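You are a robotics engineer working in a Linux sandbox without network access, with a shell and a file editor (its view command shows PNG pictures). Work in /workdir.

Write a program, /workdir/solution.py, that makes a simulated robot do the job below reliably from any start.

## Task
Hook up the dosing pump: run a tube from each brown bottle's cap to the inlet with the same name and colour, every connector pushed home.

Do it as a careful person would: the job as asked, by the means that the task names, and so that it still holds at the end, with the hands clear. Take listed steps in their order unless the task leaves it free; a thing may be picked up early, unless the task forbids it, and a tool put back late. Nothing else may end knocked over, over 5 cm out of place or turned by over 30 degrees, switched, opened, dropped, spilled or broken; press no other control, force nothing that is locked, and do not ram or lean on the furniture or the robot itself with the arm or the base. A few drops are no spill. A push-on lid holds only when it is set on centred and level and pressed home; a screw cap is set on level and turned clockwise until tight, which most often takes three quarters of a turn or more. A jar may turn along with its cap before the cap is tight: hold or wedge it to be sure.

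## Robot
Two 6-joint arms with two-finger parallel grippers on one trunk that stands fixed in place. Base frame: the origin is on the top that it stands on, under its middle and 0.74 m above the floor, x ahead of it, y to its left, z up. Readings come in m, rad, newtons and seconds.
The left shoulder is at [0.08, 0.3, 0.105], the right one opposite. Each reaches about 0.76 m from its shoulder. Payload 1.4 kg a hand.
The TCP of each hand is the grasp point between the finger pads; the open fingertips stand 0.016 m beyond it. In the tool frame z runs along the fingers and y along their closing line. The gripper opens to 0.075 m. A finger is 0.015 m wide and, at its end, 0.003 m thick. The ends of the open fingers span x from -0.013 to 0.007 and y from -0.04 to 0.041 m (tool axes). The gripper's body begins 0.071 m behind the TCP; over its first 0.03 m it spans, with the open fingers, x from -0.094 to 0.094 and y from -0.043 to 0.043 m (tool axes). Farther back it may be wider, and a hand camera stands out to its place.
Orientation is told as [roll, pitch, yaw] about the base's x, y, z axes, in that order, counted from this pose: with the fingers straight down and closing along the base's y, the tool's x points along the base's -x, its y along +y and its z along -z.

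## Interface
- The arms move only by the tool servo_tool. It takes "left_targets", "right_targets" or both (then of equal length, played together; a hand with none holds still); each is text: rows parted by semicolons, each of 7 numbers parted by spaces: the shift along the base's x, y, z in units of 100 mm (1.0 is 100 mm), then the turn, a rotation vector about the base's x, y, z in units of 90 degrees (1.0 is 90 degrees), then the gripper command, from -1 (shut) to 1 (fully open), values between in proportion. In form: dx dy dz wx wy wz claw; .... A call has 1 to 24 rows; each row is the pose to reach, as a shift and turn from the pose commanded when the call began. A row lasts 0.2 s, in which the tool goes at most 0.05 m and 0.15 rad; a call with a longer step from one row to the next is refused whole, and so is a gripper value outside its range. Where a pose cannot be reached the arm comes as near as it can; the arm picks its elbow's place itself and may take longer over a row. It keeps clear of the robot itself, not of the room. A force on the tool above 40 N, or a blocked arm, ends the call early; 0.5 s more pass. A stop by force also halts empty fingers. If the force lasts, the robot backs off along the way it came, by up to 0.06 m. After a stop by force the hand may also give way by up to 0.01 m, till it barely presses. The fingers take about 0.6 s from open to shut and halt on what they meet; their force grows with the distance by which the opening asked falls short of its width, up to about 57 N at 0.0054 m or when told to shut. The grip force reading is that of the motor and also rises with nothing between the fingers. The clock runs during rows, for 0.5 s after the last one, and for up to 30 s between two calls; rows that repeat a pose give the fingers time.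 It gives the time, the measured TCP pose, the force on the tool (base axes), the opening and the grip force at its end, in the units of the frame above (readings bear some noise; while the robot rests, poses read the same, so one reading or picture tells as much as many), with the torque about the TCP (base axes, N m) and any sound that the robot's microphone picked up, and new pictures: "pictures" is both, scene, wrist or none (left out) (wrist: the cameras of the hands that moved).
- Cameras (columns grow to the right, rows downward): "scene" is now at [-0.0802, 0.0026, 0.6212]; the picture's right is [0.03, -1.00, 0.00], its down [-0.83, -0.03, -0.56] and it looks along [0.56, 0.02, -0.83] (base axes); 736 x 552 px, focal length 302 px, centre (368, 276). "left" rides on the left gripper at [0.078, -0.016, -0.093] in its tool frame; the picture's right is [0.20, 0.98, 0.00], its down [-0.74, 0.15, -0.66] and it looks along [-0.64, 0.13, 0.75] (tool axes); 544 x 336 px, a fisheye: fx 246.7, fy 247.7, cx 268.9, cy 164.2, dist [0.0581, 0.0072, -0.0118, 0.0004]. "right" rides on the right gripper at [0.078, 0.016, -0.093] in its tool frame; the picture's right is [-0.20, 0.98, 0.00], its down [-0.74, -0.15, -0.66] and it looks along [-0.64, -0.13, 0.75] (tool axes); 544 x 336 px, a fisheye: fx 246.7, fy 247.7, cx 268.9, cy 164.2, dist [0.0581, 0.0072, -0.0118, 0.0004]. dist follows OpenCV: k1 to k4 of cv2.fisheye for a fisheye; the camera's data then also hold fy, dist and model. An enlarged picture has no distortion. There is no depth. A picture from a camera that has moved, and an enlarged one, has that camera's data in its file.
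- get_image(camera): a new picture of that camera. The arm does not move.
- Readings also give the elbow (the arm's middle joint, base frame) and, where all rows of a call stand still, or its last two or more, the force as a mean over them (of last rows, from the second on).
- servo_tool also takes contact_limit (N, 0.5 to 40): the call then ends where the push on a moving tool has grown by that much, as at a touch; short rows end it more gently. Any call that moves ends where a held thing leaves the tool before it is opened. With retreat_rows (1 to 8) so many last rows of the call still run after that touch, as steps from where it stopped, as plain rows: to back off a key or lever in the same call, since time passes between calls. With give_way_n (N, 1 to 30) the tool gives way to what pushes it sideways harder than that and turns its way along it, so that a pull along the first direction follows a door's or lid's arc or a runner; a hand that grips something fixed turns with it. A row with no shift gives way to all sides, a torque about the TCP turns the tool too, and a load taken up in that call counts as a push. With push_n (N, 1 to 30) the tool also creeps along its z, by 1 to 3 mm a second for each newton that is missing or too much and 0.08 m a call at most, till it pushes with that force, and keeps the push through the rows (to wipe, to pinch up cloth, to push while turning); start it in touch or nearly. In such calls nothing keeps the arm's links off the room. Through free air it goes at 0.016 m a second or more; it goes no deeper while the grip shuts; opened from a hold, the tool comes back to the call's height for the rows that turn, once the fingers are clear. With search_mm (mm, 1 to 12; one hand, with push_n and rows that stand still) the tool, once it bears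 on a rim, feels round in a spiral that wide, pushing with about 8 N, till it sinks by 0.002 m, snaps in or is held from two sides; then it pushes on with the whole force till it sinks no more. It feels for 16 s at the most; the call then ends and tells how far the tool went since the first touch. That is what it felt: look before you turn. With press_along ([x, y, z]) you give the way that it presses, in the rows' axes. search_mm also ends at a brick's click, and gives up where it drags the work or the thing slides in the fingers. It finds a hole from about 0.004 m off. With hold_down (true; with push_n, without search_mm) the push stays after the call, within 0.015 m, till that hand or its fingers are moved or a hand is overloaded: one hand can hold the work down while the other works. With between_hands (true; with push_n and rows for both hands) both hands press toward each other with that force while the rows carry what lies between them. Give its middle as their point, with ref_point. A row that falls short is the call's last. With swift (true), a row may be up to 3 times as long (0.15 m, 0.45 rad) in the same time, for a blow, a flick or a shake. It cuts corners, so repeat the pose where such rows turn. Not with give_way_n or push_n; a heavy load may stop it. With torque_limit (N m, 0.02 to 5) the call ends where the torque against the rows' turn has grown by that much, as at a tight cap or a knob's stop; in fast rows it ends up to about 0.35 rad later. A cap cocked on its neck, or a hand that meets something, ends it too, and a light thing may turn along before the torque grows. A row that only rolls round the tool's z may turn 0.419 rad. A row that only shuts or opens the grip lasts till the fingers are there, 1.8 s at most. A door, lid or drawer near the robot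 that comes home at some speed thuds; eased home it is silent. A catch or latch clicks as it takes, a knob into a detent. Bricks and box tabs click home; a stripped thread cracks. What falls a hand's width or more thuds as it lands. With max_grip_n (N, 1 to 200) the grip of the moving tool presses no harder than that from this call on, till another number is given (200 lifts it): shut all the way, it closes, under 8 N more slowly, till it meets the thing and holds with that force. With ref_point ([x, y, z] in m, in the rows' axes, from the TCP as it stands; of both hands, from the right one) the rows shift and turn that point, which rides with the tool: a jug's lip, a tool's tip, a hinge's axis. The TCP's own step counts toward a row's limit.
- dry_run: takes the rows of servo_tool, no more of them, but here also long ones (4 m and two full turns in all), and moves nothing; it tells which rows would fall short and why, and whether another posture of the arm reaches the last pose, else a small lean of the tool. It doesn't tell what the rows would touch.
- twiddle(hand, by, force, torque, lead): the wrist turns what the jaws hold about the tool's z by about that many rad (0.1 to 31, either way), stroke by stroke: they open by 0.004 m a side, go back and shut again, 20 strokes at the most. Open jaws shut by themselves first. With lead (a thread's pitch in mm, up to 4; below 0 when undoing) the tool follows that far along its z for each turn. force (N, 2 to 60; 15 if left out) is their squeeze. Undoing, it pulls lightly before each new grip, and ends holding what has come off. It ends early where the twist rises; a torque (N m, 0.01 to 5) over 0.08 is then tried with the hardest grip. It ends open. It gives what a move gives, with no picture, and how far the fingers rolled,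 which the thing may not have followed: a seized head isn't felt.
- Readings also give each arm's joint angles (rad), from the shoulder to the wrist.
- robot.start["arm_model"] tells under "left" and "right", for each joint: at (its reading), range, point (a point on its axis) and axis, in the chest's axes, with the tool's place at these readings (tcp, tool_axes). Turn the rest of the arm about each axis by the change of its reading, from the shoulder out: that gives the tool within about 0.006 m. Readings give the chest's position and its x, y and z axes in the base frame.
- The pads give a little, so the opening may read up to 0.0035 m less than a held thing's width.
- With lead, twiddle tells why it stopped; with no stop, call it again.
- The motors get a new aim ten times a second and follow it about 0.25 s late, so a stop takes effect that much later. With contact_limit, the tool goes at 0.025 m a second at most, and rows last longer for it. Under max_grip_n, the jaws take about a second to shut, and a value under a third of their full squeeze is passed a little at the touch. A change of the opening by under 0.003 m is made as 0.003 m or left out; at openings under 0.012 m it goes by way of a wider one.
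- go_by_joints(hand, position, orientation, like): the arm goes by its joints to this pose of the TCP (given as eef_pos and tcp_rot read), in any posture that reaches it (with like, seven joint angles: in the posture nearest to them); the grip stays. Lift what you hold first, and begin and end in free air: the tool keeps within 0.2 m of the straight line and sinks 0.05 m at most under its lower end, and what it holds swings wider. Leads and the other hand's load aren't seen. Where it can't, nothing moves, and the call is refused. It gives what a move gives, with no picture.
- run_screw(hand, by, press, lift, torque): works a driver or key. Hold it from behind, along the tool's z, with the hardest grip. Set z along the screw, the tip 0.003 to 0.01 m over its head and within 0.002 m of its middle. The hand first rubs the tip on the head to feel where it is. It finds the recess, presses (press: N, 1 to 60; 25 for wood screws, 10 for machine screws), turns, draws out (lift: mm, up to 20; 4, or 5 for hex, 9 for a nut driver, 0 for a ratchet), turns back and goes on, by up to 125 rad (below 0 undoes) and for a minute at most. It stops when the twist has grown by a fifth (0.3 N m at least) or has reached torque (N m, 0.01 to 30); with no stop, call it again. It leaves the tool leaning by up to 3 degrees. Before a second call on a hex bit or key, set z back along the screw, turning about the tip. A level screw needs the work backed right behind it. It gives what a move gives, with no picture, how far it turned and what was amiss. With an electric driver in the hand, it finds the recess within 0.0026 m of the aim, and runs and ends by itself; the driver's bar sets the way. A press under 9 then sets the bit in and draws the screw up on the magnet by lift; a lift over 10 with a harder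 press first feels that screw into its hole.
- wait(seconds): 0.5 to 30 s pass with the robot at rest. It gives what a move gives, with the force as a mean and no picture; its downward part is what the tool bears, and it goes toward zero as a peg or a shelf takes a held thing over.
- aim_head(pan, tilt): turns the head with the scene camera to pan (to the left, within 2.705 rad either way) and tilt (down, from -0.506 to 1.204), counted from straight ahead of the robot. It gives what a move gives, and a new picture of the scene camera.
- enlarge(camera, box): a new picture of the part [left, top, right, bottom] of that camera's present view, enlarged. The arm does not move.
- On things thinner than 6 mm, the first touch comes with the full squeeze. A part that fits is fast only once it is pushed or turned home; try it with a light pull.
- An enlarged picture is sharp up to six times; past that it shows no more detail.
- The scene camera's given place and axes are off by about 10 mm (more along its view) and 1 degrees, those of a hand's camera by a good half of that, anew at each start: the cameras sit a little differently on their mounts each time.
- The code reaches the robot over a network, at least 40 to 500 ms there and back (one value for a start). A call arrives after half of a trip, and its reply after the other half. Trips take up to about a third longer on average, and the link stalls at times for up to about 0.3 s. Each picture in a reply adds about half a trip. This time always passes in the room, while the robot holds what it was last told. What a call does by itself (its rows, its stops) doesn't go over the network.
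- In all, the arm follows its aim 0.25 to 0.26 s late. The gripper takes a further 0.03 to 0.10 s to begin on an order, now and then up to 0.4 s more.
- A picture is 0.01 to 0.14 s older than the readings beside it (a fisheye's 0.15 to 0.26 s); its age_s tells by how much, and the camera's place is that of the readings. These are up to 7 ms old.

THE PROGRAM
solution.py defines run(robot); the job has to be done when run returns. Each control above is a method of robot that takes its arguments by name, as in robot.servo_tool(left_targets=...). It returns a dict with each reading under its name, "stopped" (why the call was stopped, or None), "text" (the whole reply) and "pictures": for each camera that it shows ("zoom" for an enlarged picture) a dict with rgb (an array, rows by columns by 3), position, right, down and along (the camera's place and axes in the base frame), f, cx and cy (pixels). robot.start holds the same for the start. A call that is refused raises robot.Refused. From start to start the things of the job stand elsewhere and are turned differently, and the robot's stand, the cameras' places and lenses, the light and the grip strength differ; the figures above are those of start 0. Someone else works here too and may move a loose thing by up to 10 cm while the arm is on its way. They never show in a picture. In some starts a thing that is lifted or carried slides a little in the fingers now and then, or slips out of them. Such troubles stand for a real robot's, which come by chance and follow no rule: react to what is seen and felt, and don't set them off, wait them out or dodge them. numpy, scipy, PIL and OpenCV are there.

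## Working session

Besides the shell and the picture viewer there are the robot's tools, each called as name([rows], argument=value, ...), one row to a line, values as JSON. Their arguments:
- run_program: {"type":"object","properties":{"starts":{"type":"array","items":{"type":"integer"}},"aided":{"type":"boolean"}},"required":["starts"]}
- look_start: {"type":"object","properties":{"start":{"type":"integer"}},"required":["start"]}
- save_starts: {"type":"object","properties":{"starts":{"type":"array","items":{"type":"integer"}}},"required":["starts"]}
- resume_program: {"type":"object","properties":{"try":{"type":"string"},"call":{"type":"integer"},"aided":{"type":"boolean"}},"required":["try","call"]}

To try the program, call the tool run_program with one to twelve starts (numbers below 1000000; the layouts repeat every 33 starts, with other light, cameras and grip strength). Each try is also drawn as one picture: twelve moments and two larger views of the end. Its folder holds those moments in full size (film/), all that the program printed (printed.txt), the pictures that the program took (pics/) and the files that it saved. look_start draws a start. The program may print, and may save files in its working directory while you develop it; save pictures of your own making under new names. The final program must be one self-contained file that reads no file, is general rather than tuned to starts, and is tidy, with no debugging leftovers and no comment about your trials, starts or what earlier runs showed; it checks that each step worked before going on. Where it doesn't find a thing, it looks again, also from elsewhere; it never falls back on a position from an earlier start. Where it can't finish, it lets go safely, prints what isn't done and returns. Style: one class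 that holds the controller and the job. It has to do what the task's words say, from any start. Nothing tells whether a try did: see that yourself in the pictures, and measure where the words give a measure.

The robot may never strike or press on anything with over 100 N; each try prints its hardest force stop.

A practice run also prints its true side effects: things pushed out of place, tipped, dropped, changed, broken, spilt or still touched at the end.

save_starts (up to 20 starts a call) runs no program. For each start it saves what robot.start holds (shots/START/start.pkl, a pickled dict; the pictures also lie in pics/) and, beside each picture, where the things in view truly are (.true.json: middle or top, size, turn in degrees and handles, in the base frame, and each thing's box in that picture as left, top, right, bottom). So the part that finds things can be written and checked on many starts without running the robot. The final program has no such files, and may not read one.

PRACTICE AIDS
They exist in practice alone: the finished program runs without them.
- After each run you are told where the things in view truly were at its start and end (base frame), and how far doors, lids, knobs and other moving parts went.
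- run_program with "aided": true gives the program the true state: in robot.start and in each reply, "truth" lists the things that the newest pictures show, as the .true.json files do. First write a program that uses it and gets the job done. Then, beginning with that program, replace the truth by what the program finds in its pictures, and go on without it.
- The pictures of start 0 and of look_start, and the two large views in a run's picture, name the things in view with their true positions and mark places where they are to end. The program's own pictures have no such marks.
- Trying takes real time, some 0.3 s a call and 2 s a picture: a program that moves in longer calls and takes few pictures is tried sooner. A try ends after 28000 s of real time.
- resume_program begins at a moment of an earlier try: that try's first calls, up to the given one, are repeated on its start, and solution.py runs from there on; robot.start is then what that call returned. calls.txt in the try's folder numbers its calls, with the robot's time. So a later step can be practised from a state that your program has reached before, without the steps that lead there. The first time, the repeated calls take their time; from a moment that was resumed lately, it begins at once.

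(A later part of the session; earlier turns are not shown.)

```bash
cd /workdir && cp -r src src_049 && wc -l src/* && cat src/0_head.py && cat src/7_plug.py
```

```text
   89 src/0_head.py
   77 src/1_math.py
  159 src/2_move.py
  240 src/3_see.py
   61 src/4_see2.py
  161 src/5_survey.py
  179 src/6_pick.py
  209 src/7_plug.py
  132 src/8_job.py
 1307 total
"""Hooks up the dosing pump: one tube from each bottle's cap to the inlet of the same colour.

Each hand takes one end of a tube, swings the connector round in its fingers against a bottle rack
until the spigot points along the fingers, and pushes it into its socket until it snaps.
"""
import re
from itertools import combinations

import cv2
import numpy as np
from scipy import ndimage
from scipy.optimize import least_squares, linear_sum_assignment
from scipy.signal import fftconvolve
from scipy.spatial import ConvexHull
from scipy.spatial.transform import Rotation

HANDS = ("left", "right")
SIDE = {"left": 1, "right": -1}
OTHER = {"left": "right", "right": "left"}
AHEAD, LEFT, UP = np.eye(3)
FLAT = np.array([1.0, 1.0, 0.0])
TCP = np.zeros(3)
FINGERS_DOWN = np.diag([-1.0, 1.0, -1.0])

# The arm: base yaw, shoulder, elbow, wrist pitch, wrist swing, roll.
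SHOULDER = (0.02, 0.105)
UPPER_ARM, FOREARM, FOREARM_BEND, WRIST = 0.2641, 0.2522, 0.2402, 0.074
TCP_OFFSET = np.array([0.044, 0.0, 0.1663])
JOINT_LOW = np.array([-2.583, -1.536, 0.035, -1.536, -1.536, -2.059])
JOINT_HIGH = np.array([2.583, 2.059, 3.054, 1.536, 1.536, 2.059])
JOINT_MARGIN = 0.05
JOINT_STIFFNESS = np.array([78.0, 78.0, 75.0, 9.0, 9.0, 5.0])

# The hand in its tool frame; its shape as balls (x, y, z, radius), for a finger with y from its pad.
FULL_OPENING = 0.075
FINGER_APEX = np.array([-0.005, 0.0, 0.016])
FINGER_CORNER = np.array([0.007, 0.0, 0.016])
FINGER_BALLS = np.array([(-0.003, 0.0, 0.012, 0.004), (0.004, 0.003, 0.0, 0.004), (0.002, 0.005, -0.015, 0.006),
                         (0.0, 0.008, -0.032, 0.008), (-0.002, 0.013, -0.05, 0.011), (-0.016, 0.003, 0.0, 0.004),
                         (-0.03, 0.005, -0.016, 0.006), (-0.046, 0.008, -0.035, 0.008),
                         (-0.066, 0.011, -0.052, 0.01), (-0.084, 0.013, -0.06, 0.011)])
BODY_BALLS = np.array([(x, y, -0.076, 0.013) for x in (-0.082, -0.056, -0.03, -0.003) for y in (-0.031, 0.031)]
                      + [(-0.044, 0.0, z, 0.031) for z in (-0.1, -0.13, -0.16)] + [(-0.082, 0.0, -0.097, 0.014)])
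CAMERA_BALLS = np.array([(0.086, 0.018, -0.103, 0.019)] + [(x, 0.14 * x + 0.006, -0.112, 0.009)
                                                           for x in (0.0, 0.02, 0.04, 0.06)])

# A connector as (place along its axis, radius): spigot, barrel with taper, sleeve.
CONNECTOR = (((0.018, 0.00143), (0.017, 0.00193), (0.009, 0.00193)),
             ((0.009, 0.00594), (-0.008, 0.00594), (-0.011, 0.0032)),
             ((-0.011, 0.0032), (-0.018, 0.0028)))
SPIGOT_TIP, BARREL_FACE, BARREL_RADIUS = 0.018, 0.009, 0.006
TUBE_SPAN = 0.494
# Round a socket: the radii of its pale middle and its coloured field; its circles as (radius, depth, what is beyond).
SOCKET_PATTERN = {"cap": (0.0026, 0.005, 0.016), "inlet": (0.009, 0.0125, 0.017)}
SOCKET_CIRCLES = {"cap": ((0.0024, 0.0, "lighter"), (0.0031, 0.0, "coloured")),
                  "inlet": ((0.0024, 0.0, "lighter"), (0.0107, 0.0003, "coloured"))}
SOCKET_HEIGHT = {"cap": 0.104, "inlet": 0.078}
RACK_HALF_DEPTH = 0.043

# The angle between the fingers and the spigot when a connector is taken from the table.
PICK_ANGLE = np.radians(62)
# Below this height a hand that turns or travels could get its camera under a plugged tube.
TRAVEL_HEIGHT = 0.17


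class PumpHookup:
    """The controller of both arms and the job that they do.

    A mishap that a later step can make good raises InterruptedError; RuntimeError ends the job.
    """

    def __init__(self, robot):
        self.robot = robot
        self.now = robot.start
        self.sounds = ""
        self.opening = dict.fromkeys(HANDS, FULL_OPENING)
        self.held = dict.fromkeys(HANDS)
        self.lens = {hand: np.zeros(3) for hand in HANDS}
        self.bias = {hand: np.zeros(3) for hand in HANDS}
        self.mount = {hand: self.in_tool_frame(self.camera_of(robot.start["pictures"][hand]), *self.pose(hand))
                      for hand in HANDS}
        self.head = None
        self.sockets, self.pairs, self.obstacles = [], [], []
        self.lying, self.spare, self.misses = [], [], []
        self.lane = {}
        self.lost_at = {hand: self.where(hand) for hand in HANDS}
        self.row = 0.0
        self.middle = 0.0

    # ---------------------------------------------------------------- swinging a connector round

    def wanted_angle(self, hand, socket):
        """Close to its base an arm has room only for a spigot nearly along the fingers; far off it must lean."""
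        distance = np.linalg.norm((socket["place"] - self.arm_base(hand))[:2])
        return np.radians(np.interp(distance, (0.115, 0.16, 0.22, 0.44), (9, 16, 20, 27)))

    def in_lane(self, hand, ahead, height):
        """Joints for the fingers down in front of this hand's rack."""
        return self.reach(hand, self.lane[hand] + [ahead, 0.0, height], FINGERS_DOWN, FINGER_CORNER)

    def swing(self, hand, lean):
        """Draws the spigot against the rack in a loose grip, so that the connector turns in the fingers."""
        held, wall = self.held[hand], self.lane[hand] + 0.019 * UP
        lead = held["tip"][0] - FINGER_CORNER[0]
        self.go({hand: [self.in_lane(hand, 0.06, 0.035)]}, pace=0.7)
        self.settle(hand, wall + [lead + 0.022, 0.0, -0.002], FINGERS_DOWN, FINGER_CORNER)
        for _ in range(4):
            self.go({hand: [self.in_lane(hand, lead - 0.018, 0.017)]}, pace=0.25, contact_limit=3)
            met = self.where(hand, FINGER_CORNER) - self.lane[hand]
            if met[0] < lead + 0.005:
                break
        self.grip(hand, 0.0, max_grip_n=1)
        path = [self.joints(hand)]
        if held["angle"] > 0.7:
            # A spigot that stands steeply on the wall cannot slide, so the hand first rises round its tip.
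            path += [self.in_lane(hand, met[0] - part * (lead - 0.001), met[2] + up)
                     for part, up in ((0.1, 0.004), (0.5, 0.01), (1.0, 0.014), (0.9, 0.02 - met[2]))]
            self.play({hand: path}, pace=0.2, rest=1)
        aim, height = path[-1], wall[2]
        steps = [(3, 0.0), (5, 0.0)] + [(5, a) for a in np.linspace(0, lean, 1 + int(np.ceil(lean / 0.16)))[1:]]
        for count, (force, angle) in enumerate(steps + [(2, lean)]):
            corner = self.where(hand, FINGER_CORNER)
            height += 0.7 * (wall[2] - corner[2])
            R = self.turn(angle * LEFT) @ FINGERS_DOWN
            place = np.array([max(corner[0], wall[0] + met[0] - lead - 0.006), wall[1], height])
            q = self.joints_for(hand, place - R @ FINGER_CORNER, R)
            q = q + self.yielding(hand, q, FINGER_CORNER + 0.003 * UP, -force * AHEAD)
            regrip = {"max_grip_n": 200} if count == len(steps) else {}
            aim = self.joints(hand) if self.play({hand: [aim, q]}, pace=0.5, rest=3, **regrip) else q
        self.play({hand: [aim, self.in_lane(hand, 0.05, 0.04)]}, pace=0.7)

    def ready_connector(self, hand, socket, tethered):
        """Swings the held connector to the angle that its socket needs, or finds it in need of a better grip."""
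        held, wanted = self.held[hand], self.wanted_angle(hand, socket)
        lean, entry = max(np.radians(26) - wanted, 0.0) / 0.84, 0.08 if tethered else 0.16
        self.travel(hand, self.in_lane(hand, entry, TRAVEL_HEIGHT))
        try:
            for attempt in range(4):
                for height in (0.07, 0.09):
                    self.go({hand: [self.in_lane(hand, entry, height)]}, pace=0.7, rest=1)
                    sits = self.inspect(hand) and held["middle"][0] > -0.0075 and held["middle"][2] < 0.0175
                    if sits:
                        break
                held["swung"] = held["proper"] = sits and held["angle"] < wanted + np.radians(5)
                if held["swung"] or not sits or attempt == 3:
                    return
                if held["angle"] < 0.7:
                    lean = min(lean + np.clip(held["angle"] - wanted, 0.1, 0.25), 0.6)
                self.swing(hand, lean)
        except InterruptedError:
            self.go({hand: [self.in_lane(hand, 0.05, 0.04), self.in_lane(hand, entry, 0.07)]}, pace=0.5, max_grip_n=200)
            raise

    # ---------------------------------------------------------------- plugging in

    def plug_axes(self, hand, azimuth, normal):
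        """Tool axes that point the held spigot into a hole, with the camera toward this azimuth."""
        axis = self.held[hand]["axis"]
        across = self.unit(np.cross(axis, AHEAD))
        beside = self.unit(np.cross(-normal, self.heading(azimuth)))
        return np.c_[-normal, beside, np.cross(-normal, beside)] @ np.array([axis, across, np.cross(axis, across)])

    def plug_azimuth(self, hand, socket):
        """The way to face that leaves the joints, the bench and the robot itself the most room for the push."""
        tip, options = self.held[hand]["tip"], []
        for azimuth in np.radians(np.arange(120, 241, 10)):
            R = self.plug_axes(hand, azimuth, UP)
            p = socket["place"] - 0.009 * UP - R @ tip
            q = self.joints_for(hand, p + self.bias[hand] + 0.012 * UP, R)
            if self.joint_room(q) > -0.03:
                loaded = q + self.yielding(hand, q, tip, -26 * UP)
                room = self.clearance(hand, p + 0.012 * UP, R, 0.03)
                score = (min(self.joint_room(q), 0.2) + 10 * min(room, 0.012)
                         - 2 * np.linalg.norm(self.chain(hand, loaded)[0] - p) - 0.03 * abs(azimuth - np.pi)
                         - 0.05 * sum(abs(azimuth - tried) < 0.25 for tried in socket["tried"]))
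                options.append((score, azimuth, q, loaded))
        options.sort(key=lambda option: -option[0])
        for _, azimuth, q, loaded in options:
            track = [self.chain(hand, x)[:2] for x in (*np.linspace(self.joints(hand), q, 5), loaded)]
            text = self.call("dry_run", **{hand + "_targets": self.rows(hand, track)})["text"]
            if not re.search(r"short: row [\d, ]*5", text):
                return azimuth
        return options[0][1] if options else None

    def press(self, hand, aim, R, force):
        """One step toward pressing the spigot down with this force, the tool kept at R; returns the new command."""
        J = self.jacobian(hand, self.joints(hand), self.held[hand]["tip"])
        twist = np.r_[0, 0, 0, 0.7 * self.turn_of(R @ self.pose(hand)[1].T)]
        step = (1.1 * J[:3].T @ (self.force(hand) - force * UP) / JOINT_STIFFNESS
                + np.linalg.solve(J.T @ J + 1e-4 * np.eye(6), J.T @ twist))
        stopped = self.play({hand: [aim, aim + step]}, pace=0.35, rest=2)
        return self.joints(hand) if stopped else aim + step

    def locate(self, hand, socket, hole, span):
        """Sights the hole; returns it as the readings will tell it once the spigot is there, and its seen axis."""
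        seen = self.sight(hand, socket, hole, span)
        if seen is None:
            return None
        tip = self.where(hand, self.held[hand]["tip"])
        return tip + self.turn(np.cross(seen[1], UP)) @ (seen[0] - tip), seen[1]

    def align(self, hand, socket, azimuth):
        """Finds the hole from ever nearer; a touch just beyond it tells how far the spigot reaches."""
        held, hole, normal = self.held[hand], socket["place"] + self.bias[hand], UP
        beyond = -0.008 * self.heading(azimuth)
        for offset, span in ((0.045 * UP, 0.055), (0.018 * UP, 0.028), (0.008 * UP + beyond, 0.025)):
            R = self.plug_axes(hand, azimuth, normal)
            self.settle(hand, hole + offset, R, held["tip"], offset[2] / 8)
            if span > 0.04 and self.inspect(hand) and held["angle"] > self.wanted_angle(hand, socket) + 0.14:
                held["swung"] = False
                return None
            seen = self.locate(hand, socket, hole, span)
            if not seen:
                return None
            hole, normal = seen[0], self.unit(normal + seen[1] * 3)
        seen = self.bear_down(hand, hole - 0.01 * UP + beyond, R, held["tip"]) and self.sight(hand, socket, hole, 0.025)
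        if not seen:
            return None
        lens = self.mount[hand]["place"] + self.lens[hand]
        eye, tip = self.where(hand, lens), self.where(hand, held["tip"])
        held["tip"] = lens + (held["tip"] - lens) * ((seen[0] - eye) @ normal) / ((tip - eye) @ normal)
        return seen[0], self.plug_axes(hand, azimuth, normal)

    def set_on(self, hand, spot, R):
        """Lowers the spigot into the mouth of a hole, making up for how the arm drifts; tells whether it is there."""
        tip, drift = self.held[hand]["tip"], np.zeros(3)
        for _ in range(6):
            self.settle(hand, spot - drift + 0.003 * UP, R, tip, 0.0005)
            misses = []
            for place in (spot - drift - 0.002 * UP, spot - 0.0025 * UP, spot - 0.003 * UP):
                self.go({hand: [self.reach(hand, place, R, tip)]}, pace=0.5, rest=1)
                misses.append((self.where(hand, tip) - spot) * FLAT)
                if np.linalg.norm(misses[-1]) < 0.0009:
                    return True
                if self.force(hand)[2] > 3:
                    break
            drift = np.clip(drift + 0.6 * misses[0], -0.003, 0.003)
            self.shift(hand, 0.005 * UP)
        return False

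    def push_home(self, hand, R):
        """Pushes with growing force till the connector snaps in or proves to stand on the rim, and eases off."""
        tip, q = self.held[hand]["tip"], self.joints(hand)
        aim, rim = q + self.yielding(hand, q, tip, -self.force(hand)), self.where(hand, tip)[2]
        self.sounds = ""
        for force in (6, 11, 15, 18, 21, 24, 27, 30, 33):
            aim = self.press(hand, aim, R, force)
            if "snap" in self.sounds or (force >= 18 and rim - self.where(hand, tip)[2] < 0.0035):
                break
        while force > 1:
            force = max(min(force, self.force(hand)[2]) - 8, 1)
            aim = self.press(hand, aim, R, force)
        return "snap" in self.sounds

    def insert(self, hand, socket, hole, R):
        """Sets the spigot on the hole and pushes it home; where it meets the rim, it tries again."""
        tip, rim = self.held[hand]["tip"], self.where(hand, self.held[hand]["tip"])[2]
        for _ in range(2):
            self.shift(hand, (rim + 0.01 - self.where(hand, tip)[2]) * UP)
            self.settle(hand, hole * FLAT + (rim + 0.006) * UP, R, tip)
            seen = self.locate(hand, socket, hole, 0.025)
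            if not seen:
                return False
            hole = seen[0]
            if self.set_on(hand, hole * FLAT + rim * UP, R) and self.push_home(hand, R):
                return True
        return False

    def plug(self, hand, socket):
        """Plugs the held connector into a socket, from above the tubes that are there, and draws the hand back."""
        held, inlet = self.held[hand], socket["kind"] == "inlet"
        if inlet:
            self.follow_pump()
        place = socket["place"] + self.bias[hand]
        way_in = ([0.15, 0.0, 0.16], [0.02, 0.0, 0.16], [0.0, 0.0, 0.07]) if inlet else (
            [0.08, -0.03 * SIDE[hand], 0.08], [0.02, 0.0, 0.07])
        self.travel(hand, self.upright(hand, place + way_in[0] + 0.02 * UP, -AHEAD))
        azimuth = self.plug_azimuth(hand, socket)
        if azimuth is None:
            held["proper"] = False
            return
        socket["tried"].append(azimuth)
        path = [self.reach(hand, place + offset, self.plug_axes(hand, azimuth, UP), held["tip"]) for offset in way_in]
        self.go({hand: path}, pace=0.7)
        try:
            aligned = self.align(hand, socket, azimuth)
            if aligned and self.insert(hand, socket, *aligned):
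                socket["plugged"], self.held[hand] = True, None
                self.grip(hand, 0.03)
            elif len(socket["tried"]) % 3 == 0:
                held["proper"] = False
        finally:
            self.shift(hand, 0.025 * UP, pace=0.4)
            if inlet and not self.held[hand]:
                self.rise([hand], 0.31)
            else:
                self.go({hand: path[::-1]}, pace=0.7)
```

```bash
cd /workdir && cat src/2_move.py
```

```text
    # ---------------------------------------------------------------- moving

    def call(self, control, **arguments):
        reply = getattr(self.robot, control)(**arguments)
        if "left_eef_pos" in reply:
            self.now = reply
        self.sounds += " ".join(line for line in reply["text"].splitlines() if line.startswith("heard"))
        return reply

    def pose(self, hand):
        R = Rotation.from_euler("xyz", self.now[hand + "_tcp_rot"]).as_matrix() @ FINGERS_DOWN
        return np.array(self.now[hand + "_eef_pos"]), R

    def where(self, hand, point=TCP):
        p, R = self.pose(hand)
        return p + R @ point

    def joints(self, hand):
        return self.joints_for(hand, *self.pose(hand))

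    def force(self, hand):
        return np.array(self.now[hand + "_wrist_force"])

    def rows(self, hand, track):
        """The poses of a track as rows, counted from its first pose."""
        p0, R0 = track[0]
        claw = 2 * self.opening[hand] / FULL_OPENING - 1
        rows = (np.r_[(p - p0) * 10, self.turn_of(R @ R0.T) / (np.pi / 2), claw] for p, R in track[1:])
        return ";".join(" ".join(f"{x:.5f}" for x in row) for row in rows)

    def play(self, paths, pace=1.0, rest=0, **options):
        """Runs through joint waypoints; each path begins where its arm's command stands. Tells why it stopped."""
        self.check_holds(paths, "")
        tracks = {hand: [self.chain(hand, path[0])[:2]] for hand, path in paths.items()}
        for leg in range(max(map(len, paths.values())) - 1):
            ends = {hand: (path[min(leg, len(path) - 1)], path[min(leg + 1, len(path) - 1)])
                    for hand, path in paths.items()}
            count = 1
            for hand, (a, b) in ends.items():
                for q in np.linspace(a, b, 5):
                    speed = self.jacobian(hand, q, TCP) @ (b - a) / pace
                    count = max(count, np.linalg.norm(speed[:3]) / 0.04, np.linalg.norm(speed[3:]) / 0.12)
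            for hand, (a, b) in ends.items():
                tracks[hand] += [self.chain(hand, q)[:2] for q in np.linspace(a, b, int(np.ceil(count)) + 1)[1:]]
        for track in tracks.values():
            track += track[-1:] * rest
        for first in range(0, min(map(len, tracks.values())) - 1, 24):
            rows = {hand + "_targets": self.rows(hand, track[first:first + 25]) for hand, track in tracks.items()}
            stopped = self.call("servo_tool", **rows, **options)["stopped"]
            self.check_holds(paths, stopped or "")
            if stopped:
                return stopped
        return None

    def has_barrel(self, hand):
        return 0.008 < self.now[hand + "_width"] < 0.0128

    def check_holds(self, hands, stopped):
        """Opens a hand whose connector is gone, so that it does not drag the tube along."""
        for hand in hands:
            if self.held[hand] and (f"{hand} hand): the held thing left" in stopped or not self.has_barrel(hand)):
                self.held[hand], self.lost_at[hand] = None, self.where(hand)
                self.grip(hand, 0.03, max_grip_n=200)
                raise InterruptedError(f"the {hand} hand has lost its connector")

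    def go(self, goals, **options):
        """Takes each hand from where it is through its joint waypoints; tells of a touch that was asked for."""
        stopped = self.play({hand: [self.joints(hand), *path] for hand, path in goals.items()}, **options)
        if stopped and "contact_limit" not in options:
            raise InterruptedError(stopped)
        return bool(stopped)

    def reach(self, hand, place, R, point=TCP):
        """Joints that bring a point of the tool to a place, with the hand leaning outward as far as it must."""
        across = self.unit(np.cross(place - self.arm_base(hand), UP))
        for lean in np.arange(0, 1.9, 0.02):
            leaned = self.turn(lean * across) @ R
            q = self.joints_for(hand, place - leaned @ point, leaned)
            if q[3] < JOINT_HIGH[3] - JOINT_MARGIN:
                return np.clip(q, JOINT_LOW + JOINT_MARGIN, JOINT_HIGH - JOINT_MARGIN)
        raise RuntimeError(f"the {hand} hand cannot reach {place.round(2)}")

    def upright(self, hand, place, camera_side=None):
        """Joints for the fingers down at a place, with the camera toward the arm's base or as given."""
        if camera_side is None:
            camera_side = self.unit((self.arm_base(hand) - place) * FLAT)
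        return self.reach(hand, place, self.grip_axes(-UP, camera_side, 0.0))

    def shift(self, hand, step, **options):
        p, R = self.pose(hand)
        return self.go({hand: [self.reach(hand, p + step * part, R) for part in (0.5, 1.0)]}, **options)

    def settle(self, hand, place, R, point=TCP, tolerance=0.001):
        """Goes to a pose and makes up for what the soft joints leave out; the height matters less."""
        for _ in range(8):
            self.go({hand: [self.reach(hand, place, R, point)]}, pace=0.5, rest=1)
            if np.linalg.norm((self.where(hand, point) - place) * [1, 1, 0.3]) < tolerance:
                break

    def bear_down(self, hand, place, R, point):
        """Lowers a point of the tool toward a place till it bears lightly on something; tells whether it does."""
        for _ in range(10):
            if not self.go({hand: [self.reach(hand, place, R, point)]}, pace=0.08, contact_limit=3):
                break
            height = self.where(hand, point)[2]
            self.shift(hand, -0.002 * UP, rest=1)
            if height - self.where(hand, point)[2] < 0.001:
                return True
        return False

    def grip(self, hand, opening, **options):
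        self.opening[hand] = opening
        self.go({hand: []}, rest=3, **options)

    def rise(self, hands, height=TRAVEL_HEIGHT):
        """Takes these hands straight up to where they can turn and travel."""
        low = {hand: self.pose(hand) for hand in hands if self.where(hand)[2] < height - 0.025}
        if low:
            self.go({hand: [self.reach(hand, p + UP * (height - p[2]) * part, R) for part in (0.2, 0.6, 1.0)]
                     for hand, (p, R) in low.items()}, pace=0.7)

    def park(self, hands):
        """Swings these hands out to the sides, clear of the work and of the head's view."""
        self.rise(hands)
        goals = {hand: [np.array([0.9 * SIDE[hand], -0.1, 1.5, 1.0, 0.0, 0.0])] for hand in hands}
        if any(np.abs(goals[hand][0] - self.joints(hand)).max() > 0.1 for hand in hands):
            self.go(goals)

    def travel(self, hand, q, distance=0.235):
        """Takes a hand to these joints; the other parks or, with the tube, waits this far off on its own side."""
        other, goals = OTHER[hand], {hand: [q]}
        self.rise(HANDS)
        if self.held[other]:
            y = self.chain(hand, q)[0][1] + distance * SIDE[other]
            goals[other] = [self.upright(other, np.array([self.row + 0.19, y, TRAVEL_HEIGHT - 0.01]),
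                                         self.heading(1.6 * SIDE[other]))]
        else:
            self.park([other])
        self.go(goals, pace=0.7)

    def clearance(self, hand, p, R, opening):
        """The least distance between the hand and what stands on the bench."""
        finger = FINGER_BALLS + [0, opening / 2, 0, 0]
        balls = np.vstack([finger, finger * [1, -1, 1, 1], BODY_BALLS, CAMERA_BALLS * [1, -SIDE[hand], 1, 1]])
        return (self.distance_to_obstacles(p + balls[:, :3] @ R.T) - balls[:, 3]).min()

    def distance_to_obstacles(self, points):
        distances = []
        for middle, along, half, radius, top in self.obstacles:
            local = np.abs((points - middle) @ np.c_[along, np.cross(UP, along)]) - half
            aside = np.linalg.norm(np.maximum(local, 0), axis=1) + np.minimum(local.max(1), 0) - radius
            gaps = np.c_[aside, points[:, 2] - top]
            distances.append(np.linalg.norm(np.maximum(gaps, 0), axis=1) + np.minimum(gaps.max(1), 0))
        return np.min(distances, 0)

    @staticmethod
    def say(message):
        print(message)
```

```bash
cd /workdir && cat src/6_pick.py src/8_job.py
```

```text
    # ---------------------------------------------------------------- taking a tube

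    def connector_axes(self, connector):
        axis = self.unit(connector["axis"] * FLAT)
        return np.c_[axis, np.cross(UP, axis), UP]

    def grasp_pose(self, connector, grasp):
        """Where the fingertips meet the bench for a grasp, and the tool's axes."""
        axes = self.connector_axes(connector)
        return connector["middle"] + axes @ grasp["apex"], axes @ grasp["axes"]

    def best_grasp(self, hand, connector, proper=True):
        """The grasp with the most room. Only a proper one leaves the connector fit to be swung round."""
        styles = [(PICK_ANGLE, 1, 0.0, True)]
        if not proper:
            styles += [(np.pi / 2, way, roll, False) for way in (1, -1) for roll in (0.0, 0.12, -0.12)]
        others = [c for c in self.lying if np.linalg.norm((c["middle"] - connector["middle"])[:2]) > 0.008]
        options = []
        for angle, way, roll, fit in styles:
            for yaw in (0.0, 0.2, -0.2, 0.4, -0.4):
                grasp = {"axes": self.turn(yaw * UP) @ self.turn(roll * AHEAD) @ self.grip_axes(way * AHEAD, UP, angle),
                         "apex": -BARREL_RADIUS * UP - (0.0025 * (AHEAD + self.heading(yaw)) if fit else 0.0),
                         "way": way, "proper": fit, "opening": 0.02 + 0.015 * abs(yaw)}
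                place, R = self.grasp_pose(connector, grasp)
                p = place - R @ FINGER_APEX
                if self.joint_room(self.joints_for(hand, p + self.bias[hand] + 0.01 * UP, R)) < 0.02:
                    continue
                room = self.clearance(hand, p, R, grasp["opening"])
                crowd = min(self.room_at(place + R @ [x, side * (grasp["opening"] / 2 + 0.0015), 0], others)
                            for x in (-0.005, 0.008) for side in (-1, 1))
                if room > (0.003 if fit else -0.001):
                    options.append(dict(grasp, score=min(room, 0.012) + min(crowd, 0.01) - 0.006 * abs(yaw)
                                        - 0.05 * abs(roll) - (0.0 if fit else 0.02)))
        return max(options, key=lambda option: option["score"], default=None)

    def recognise(self, hand, connector):
        """This connector of the head's as the hand sees it, going by all the connectors in view."""
        guess = connector["middle"] * FLAT + self.bias[hand] + BARREL_RADIUS * UP
        seen = [c for c in self.lying_connectors(self.hand_view(hand, guess, 0.06), guess[2], 0.005) if c["fit"] > 0.5]

        def misfit(candidate):
            offset = (candidate["middle"] - connector["middle"]) * FLAT
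            turned = np.linalg.norm(np.cross(candidate["axis"], connector["axis"]))
            rest = sum(min(self.nearest(self.lying, c["middle"] - offset)[1] / 0.005, 2.0) ** 2 for c in seen)
            return (np.linalg.norm(offset - self.bias[hand] * FLAT) / 0.012) ** 2 + (turned / 0.2) ** 2 + rest

        return min((c for c in seen if self.nearest([c], guess)[1] < 0.03), key=misfit, default=None)

    def pick(self, hand, connector, proper=True):
        """Takes a connector from the bench; tells whether it did."""
        place, R = self.grasp_pose(connector, self.best_grasp(hand, connector, proper))
        place = place + self.bias[hand]
        self.opening[hand] = 0.0
        self.go({hand: [self.reach(hand, place + z * UP, R, FINGER_APEX) for z in (TRAVEL_HEIGHT, 0.09)]})
        self.opening[hand] = 0.035
        for offset in ((0.0, 0.0, 0.07), (0.025, 0.0, 0.05), (0.0, 0.0, 0.035)):
            self.go({hand: [self.reach(hand, place + offset, R, FINGER_APEX)]}, rest=1)
            seen = self.recognise(hand, connector)
            if seen:
                break
        grasp = seen and self.best_grasp(hand, dict(connector, axis=seen["axis"]), proper)
        self.misses.append(connector)
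        if not grasp:
            self.say("the connector is not where it was seen")
            return False
        self.opening[hand] = grasp["opening"]
        for height in (0.03, 0.016):
            place, R = self.grasp_pose(seen, grasp)
            self.settle(hand, place + height * UP, R, FINGER_APEX, 0.002)
            cam = self.hand_view(hand, seen["middle"], 0.03)
            closer, gap = self.nearest([c for c in self.lying_connectors(cam, seen["middle"][2], 0.004)
                                        if c["fit"] > 0.6 and c["axis"] @ seen["axis"] > 0.8], seen["middle"])
            if gap < 0.012:
                seen = closer
        place, R = self.grasp_pose(seen, grasp)
        self.settle(hand, place + 0.012 * UP, R, FINGER_APEX)
        for _ in range(3):
            self.go({hand: [self.reach(hand, place - 0.015 * UP, R, FINGER_APEX)]}, pace=0.2, contact_limit=3)
            if self.where(hand, FINGER_APEX)[2] < place[2] + 0.005:
                break
        self.opening[hand] = 0.015
        self.shift(hand, -0.002 * UP, rest=1)
        self.grip(hand, 0.0, max_grip_n=200)
        self.lying = [c for c in self.lying if c is not connector]
        if not self.has_barrel(hand):
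            self.say(f"the {hand} hand did not get hold of one barrel")
            self.let_go(hand)
            return False
        self.misses.pop()
        self.held[hand] = {"way": grasp["way"], "proper": grasp["proper"], "swung": False, "tries": 0}
        self.shift(hand, 0.04 * UP, pace=0.5)
        return True

    def let_go(self, hand):
        self.held[hand], self.lost_at[hand] = None, self.where(hand)
        self.grip(hand, 0.028)
        self.shift(hand, 0.04 * UP, pace=0.5)

    def free_spot(self, aheads, ys):
        """The spot of the open bench that is farthest from the lying tubes and from where picking has failed."""
        return max((np.array([self.row + ahead, y, 0.0]) for ahead in aheads for y in ys),
                   key=lambda spot: min(self.room_at(spot, self.lying + self.misses[-3:]), 0.025))

    def carrying(self, hand, y, height=TRAVEL_HEIGHT, x=None):
        """Joints for holding a connector over the open bench with its tube toward the middle."""
        place = np.array([self.row + 0.17 if x is None else x, y, height]) + self.bias[hand]
        return self.reach(hand, place, self.grip_axes(self.held[hand]["way"] * SIDE[hand] * LEFT, UP, 1.3))

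    def put_down(self, hand):
        """Lays a held connector on a free spot of this hand's side, its spigot outward."""
        if not self.held[hand]:
            return
        x, y, _ = self.free_spot((0.16, 0.14, 0.18, 0.12, 0.2), self.middle + SIDE[hand] * np.array([0.2, 0.23, 0.17]))
        self.travel(hand, self.carrying(hand, y, x=x), 0.36)
        self.go({hand: [self.carrying(hand, y, z, x) for z in (0.1, 0.05)]}, pace=0.6)
        for _ in range(3):
            if self.where(hand)[2] > 0.03 + self.bias[hand][2]:
                self.go({hand: [self.carrying(hand, y, 0.005, x)]}, pace=0.25, contact_limit=3)
        self.let_go(hand)

    def lay_out(self, hand):
        """Hoists a tube by one end till it hangs free, and lays its other end on a free spot; returns that spot."""
        side, path = SIDE[hand], []
        spot = self.free_spot((0.18, 0.19, 0.17, 0.2, 0.16, 0.21, 0.15), [-0.12 * side])
        for aside, height, pitch in ((0.34, 0.22, 1.1), (0.26, 0.33, 0.7), (0.17, 0.43, 0.2), (0.09, 0.5, -0.3),
                                     (0.0, 0.5, -0.3), (0.02, 0.42, 0.0), (0.12, 0.34, 0.5), (0.25, 0.26, 0.9)):
            hanging = spot + self.bias[hand] + [0.0, side * aside, height]
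            out = self.unit((hanging - self.arm_base(hand)) * FLAT)
            fingers, outward = np.cos(pitch) * out - np.sin(pitch) * UP, side * np.cross(UP, out)
            spigot = np.sin(PICK_ANGLE) * outward + np.cos(PICK_ANGLE) * fingers
            path.append(self.reach(hand, hanging + 0.085 * spigot * FLAT,
                                   self.grip_axes(fingers, self.held[hand]["way"] * outward, 0.0)))
        self.go({hand: path[:5]}, pace=0.7)
        self.call("wait", seconds=2.0)
        self.go({hand: path[5:] + [self.carrying(hand, spot[1] + 0.45 * side, x=spot[0])]}, pace=0.5)
        return spot

    def find_other_end(self, hand, afresh):
        """The connector at the other end of this hand's tube, lying where the other hand can take it."""
        other, side = OTHER[hand], SIDE[hand]
        outward = np.clip((self.where(hand)[1] - self.bias[hand][1] - self.middle) * side + 0.01, 0.15, 0.34)
        self.travel(hand, self.carrying(hand, self.middle + side * outward))
        moved = self.survey([-side])
        if len(moved) > 1:
            moved = [c for c in moved if 0.44 < np.linalg.norm(c["middle"] + self.bias[hand] - self.where(hand)) < 0.5]
        if len(moved) == 1 and not afresh and self.best_grasp(other, moved[0]):
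            return moved[0]
        for _ in range(3):
            spot = self.lay_out(hand)
            end, gap = self.nearest(self.survey([-side]), spot)
            if gap < 0.15 and self.best_grasp(other, end):
                return end
            self.misses.append({"middle": spot, "axis": LEFT})
        return None

    def share_a_tube(self):
        """Whether the hands hold the two ends of one tube: it comes taut when they part."""
        self.rise(HANDS)
        self.go({hand: [self.carrying(hand, self.middle + SIDE[hand] * (TUBE_SPAN / 2 - 0.045))] for hand in HANDS},
                pace=0.6)
        span = np.linalg.norm(self.where("left") - self.where("right"))
        for _ in range(3):
            taut = self.shift("left", (TUBE_SPAN + 0.03 - span) * LEFT, pace=0.25, contact_limit=3)
            span, before = np.linalg.norm(self.where("left") - self.where("right")), span
            if not taut or span > TUBE_SPAN - 0.035 or span < before + 0.005:
                break
        self.shift("left", -0.07 * LEFT)
        return taut and span < TUBE_SPAN + 0.012

    def inspect(self, hand):
        """Measures how the connector sits in the fingers; tells whether it could."""
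        cam = self.hand_view(hand, self.where(hand, np.array([0.003, 0.0, 0.016])), 0.026)
        seen = self.held_connector(self.in_tool_frame(cam, *self.pose(hand)))
        if not seen or seen["fit"] < 0.55:
            return False
        self.held[hand].update(seen, tip=seen["middle"] + SPIGOT_TIP * seen["axis"],
                               angle=np.arctan2(seen["axis"][0], seen["axis"][2]))
        return True

    # ---------------------------------------------------------------- the job

    def urgency(self, connector):
        """Tubes near the bottles go first, above all one that lies where connectors are swung round."""
        ends = [connector] + [c for c in self.lying
                              if abs(np.linalg.norm(c["middle"] - connector["middle"]) - TUBE_SPAN) < 0.006]
        in_lane = any(np.linalg.norm((end["middle"] + self.bias[hand] - self.lane[hand] - 0.02 * AHEAD)[:2]) < 0.038
                      for end in ends for hand in HANDS)
        misses = sum(np.linalg.norm(c["middle"] - connector["middle"]) < 0.02 for c in self.misses)
        return 0.008 * in_lane - 0.05 * connector["middle"][0] - 0.02 * misses

    def look_for(self, choose):
        """Chooses among the connectors that the head sees, else among those that the hands find as well."""
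        self.park(HANDS)
        self.follow_pump()
        self.survey()
        choice = choose()
        if choice is None:
            self.search()
            choice = choose()
        if choice is None:
            raise RuntimeError("no end of the tube is within reach")
        return choice

    def take_first_end(self):
        """Takes an end of a free tube."""
        def choose():
            options = [(grasp["score"] + self.urgency(c), hand, c, grasp["proper"])
                       for c in self.lying for hand in HANDS if (c["middle"][1] - self.middle) * SIDE[hand] > -0.08
                       for grasp in [self.best_grasp(hand, c) or self.best_grasp(hand, c, False)] if grasp]
            return max(options, key=lambda option: option[0])[1:] if options else None

        self.pick(*self.look_for(choose))

    def take_second_end(self, hand):
        """Takes the other end of the tube that the other hand holds; after a few misses it starts afresh."""
        holder = self.held[OTHER[hand]]
        holder["tries"] += 1
        connector = holder["tries"] < 5 and self.find_other_end(OTHER[hand], afresh=holder["tries"] > 1)
        if not connector:
            holder["proper"] = False
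        elif self.pick(hand, connector):
            self.held[hand]["proper"] = False
            if self.share_a_tube():
                self.held[hand]["proper"], holder["tries"], self.spare = True, 0, list(self.lying)
            else:
                self.say("the hands do not hold the same tube")

    def take_loose_end(self, hand):
        """Takes up again the end that has left this hand while the other end is plugged in."""
        def choose():
            loose = [c for c in self.lying if self.nearest(self.spare, c["middle"])[1] > 0.01]
            connector = self.nearest(loose, self.lost_at[hand])[0]
            return connector if connector and self.best_grasp(hand, connector, False) else None

        self.pick(hand, self.look_for(choose), False)

    def step(self, ends):
        """Does the next thing that this pair of sockets needs, going by what the hands hold."""
        open_ends = [hand for hand, socket in ends.items() if not socket["plugged"]]
        empty = [hand for hand in open_ends if not self.held[hand]]
        awry = [hand for hand in open_ends if self.held[hand] and not self.held[hand]["proper"]]
        unready = [hand for hand in open_ends if self.held[hand] and not self.held[hand]["swung"]]
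        if len(empty) == 2:
            self.take_first_end()
        elif awry:
            self.put_down(awry[0])
        elif empty and len(open_ends) == 2:
            self.take_second_end(empty[0])
        elif empty:
            self.take_loose_end(empty[0])
        elif unready:
            self.ready_connector(unready[0], ends[unready[0]], len(open_ends) == 1)
        else:
            self.plug(open_ends[0], ends[open_ends[0]])

    def hook_up(self, cap, inlet):
        """Runs a tube from a cap to its inlet; the inlet comes first."""
        cap_hand = "left" if cap["place"][1] > inlet["place"][1] else "right"
        for _ in range(40):
            if cap["plugged"] and inlet["plugged"]:
                return
            try:
                self.step({OTHER[cap_hand]: inlet, cap_hand: cap})
            except InterruptedError as mishap:
                self.say(str(mishap))
        raise RuntimeError("a tube could not be hooked up")

    def prepare(self):
        self.park(HANDS)
        self.find_sockets()
        self.map_bench()
        self.survey()
        for hand in HANDS:
            self.calibrate_lens(hand)
            self.find_lane(hand)
            self.park([hand])
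        self.pairs.sort(key=lambda pair: (abs(pair[0]["place"][1] - self.middle) > 0.205, pair[0]["place"][1]))

    def work(self):
        """Hooks up every pair, and once more any whose socket is then seen to be open."""
        for _ in range(2):
            for cap, inlet in self.pairs:
                self.hook_up(cap, inlet)
            self.park(HANDS)
            self.follow_pump()
            for socket in self.open_sockets():
                socket["plugged"] = False
            if all(socket["plugged"] for socket in self.sockets):
                return

    def finish(self):
        for hand in HANDS:
            try:
                self.put_down(hand)
                self.park([hand])
            except (InterruptedError, RuntimeError, self.robot.Refused) as trouble:
                self.say(f"the {hand} hand could not be put away: {trouble}")
        missing = sum(not (cap["plugged"] and inlet["plugged"]) for cap, inlet in self.pairs) if self.pairs else 4
        self.say(f"not done: {missing} of the four tubes are not hooked up" if missing else "all tubes are hooked up")

    def run(self):
        try:
            self.prepare()
            self.work()
        except (InterruptedError, RuntimeError, self.robot.Refused) as trouble:
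            self.say(f"giving up: {trouble}")
        self.finish()


def run(robot):
    PumpHookup(robot).run()
```

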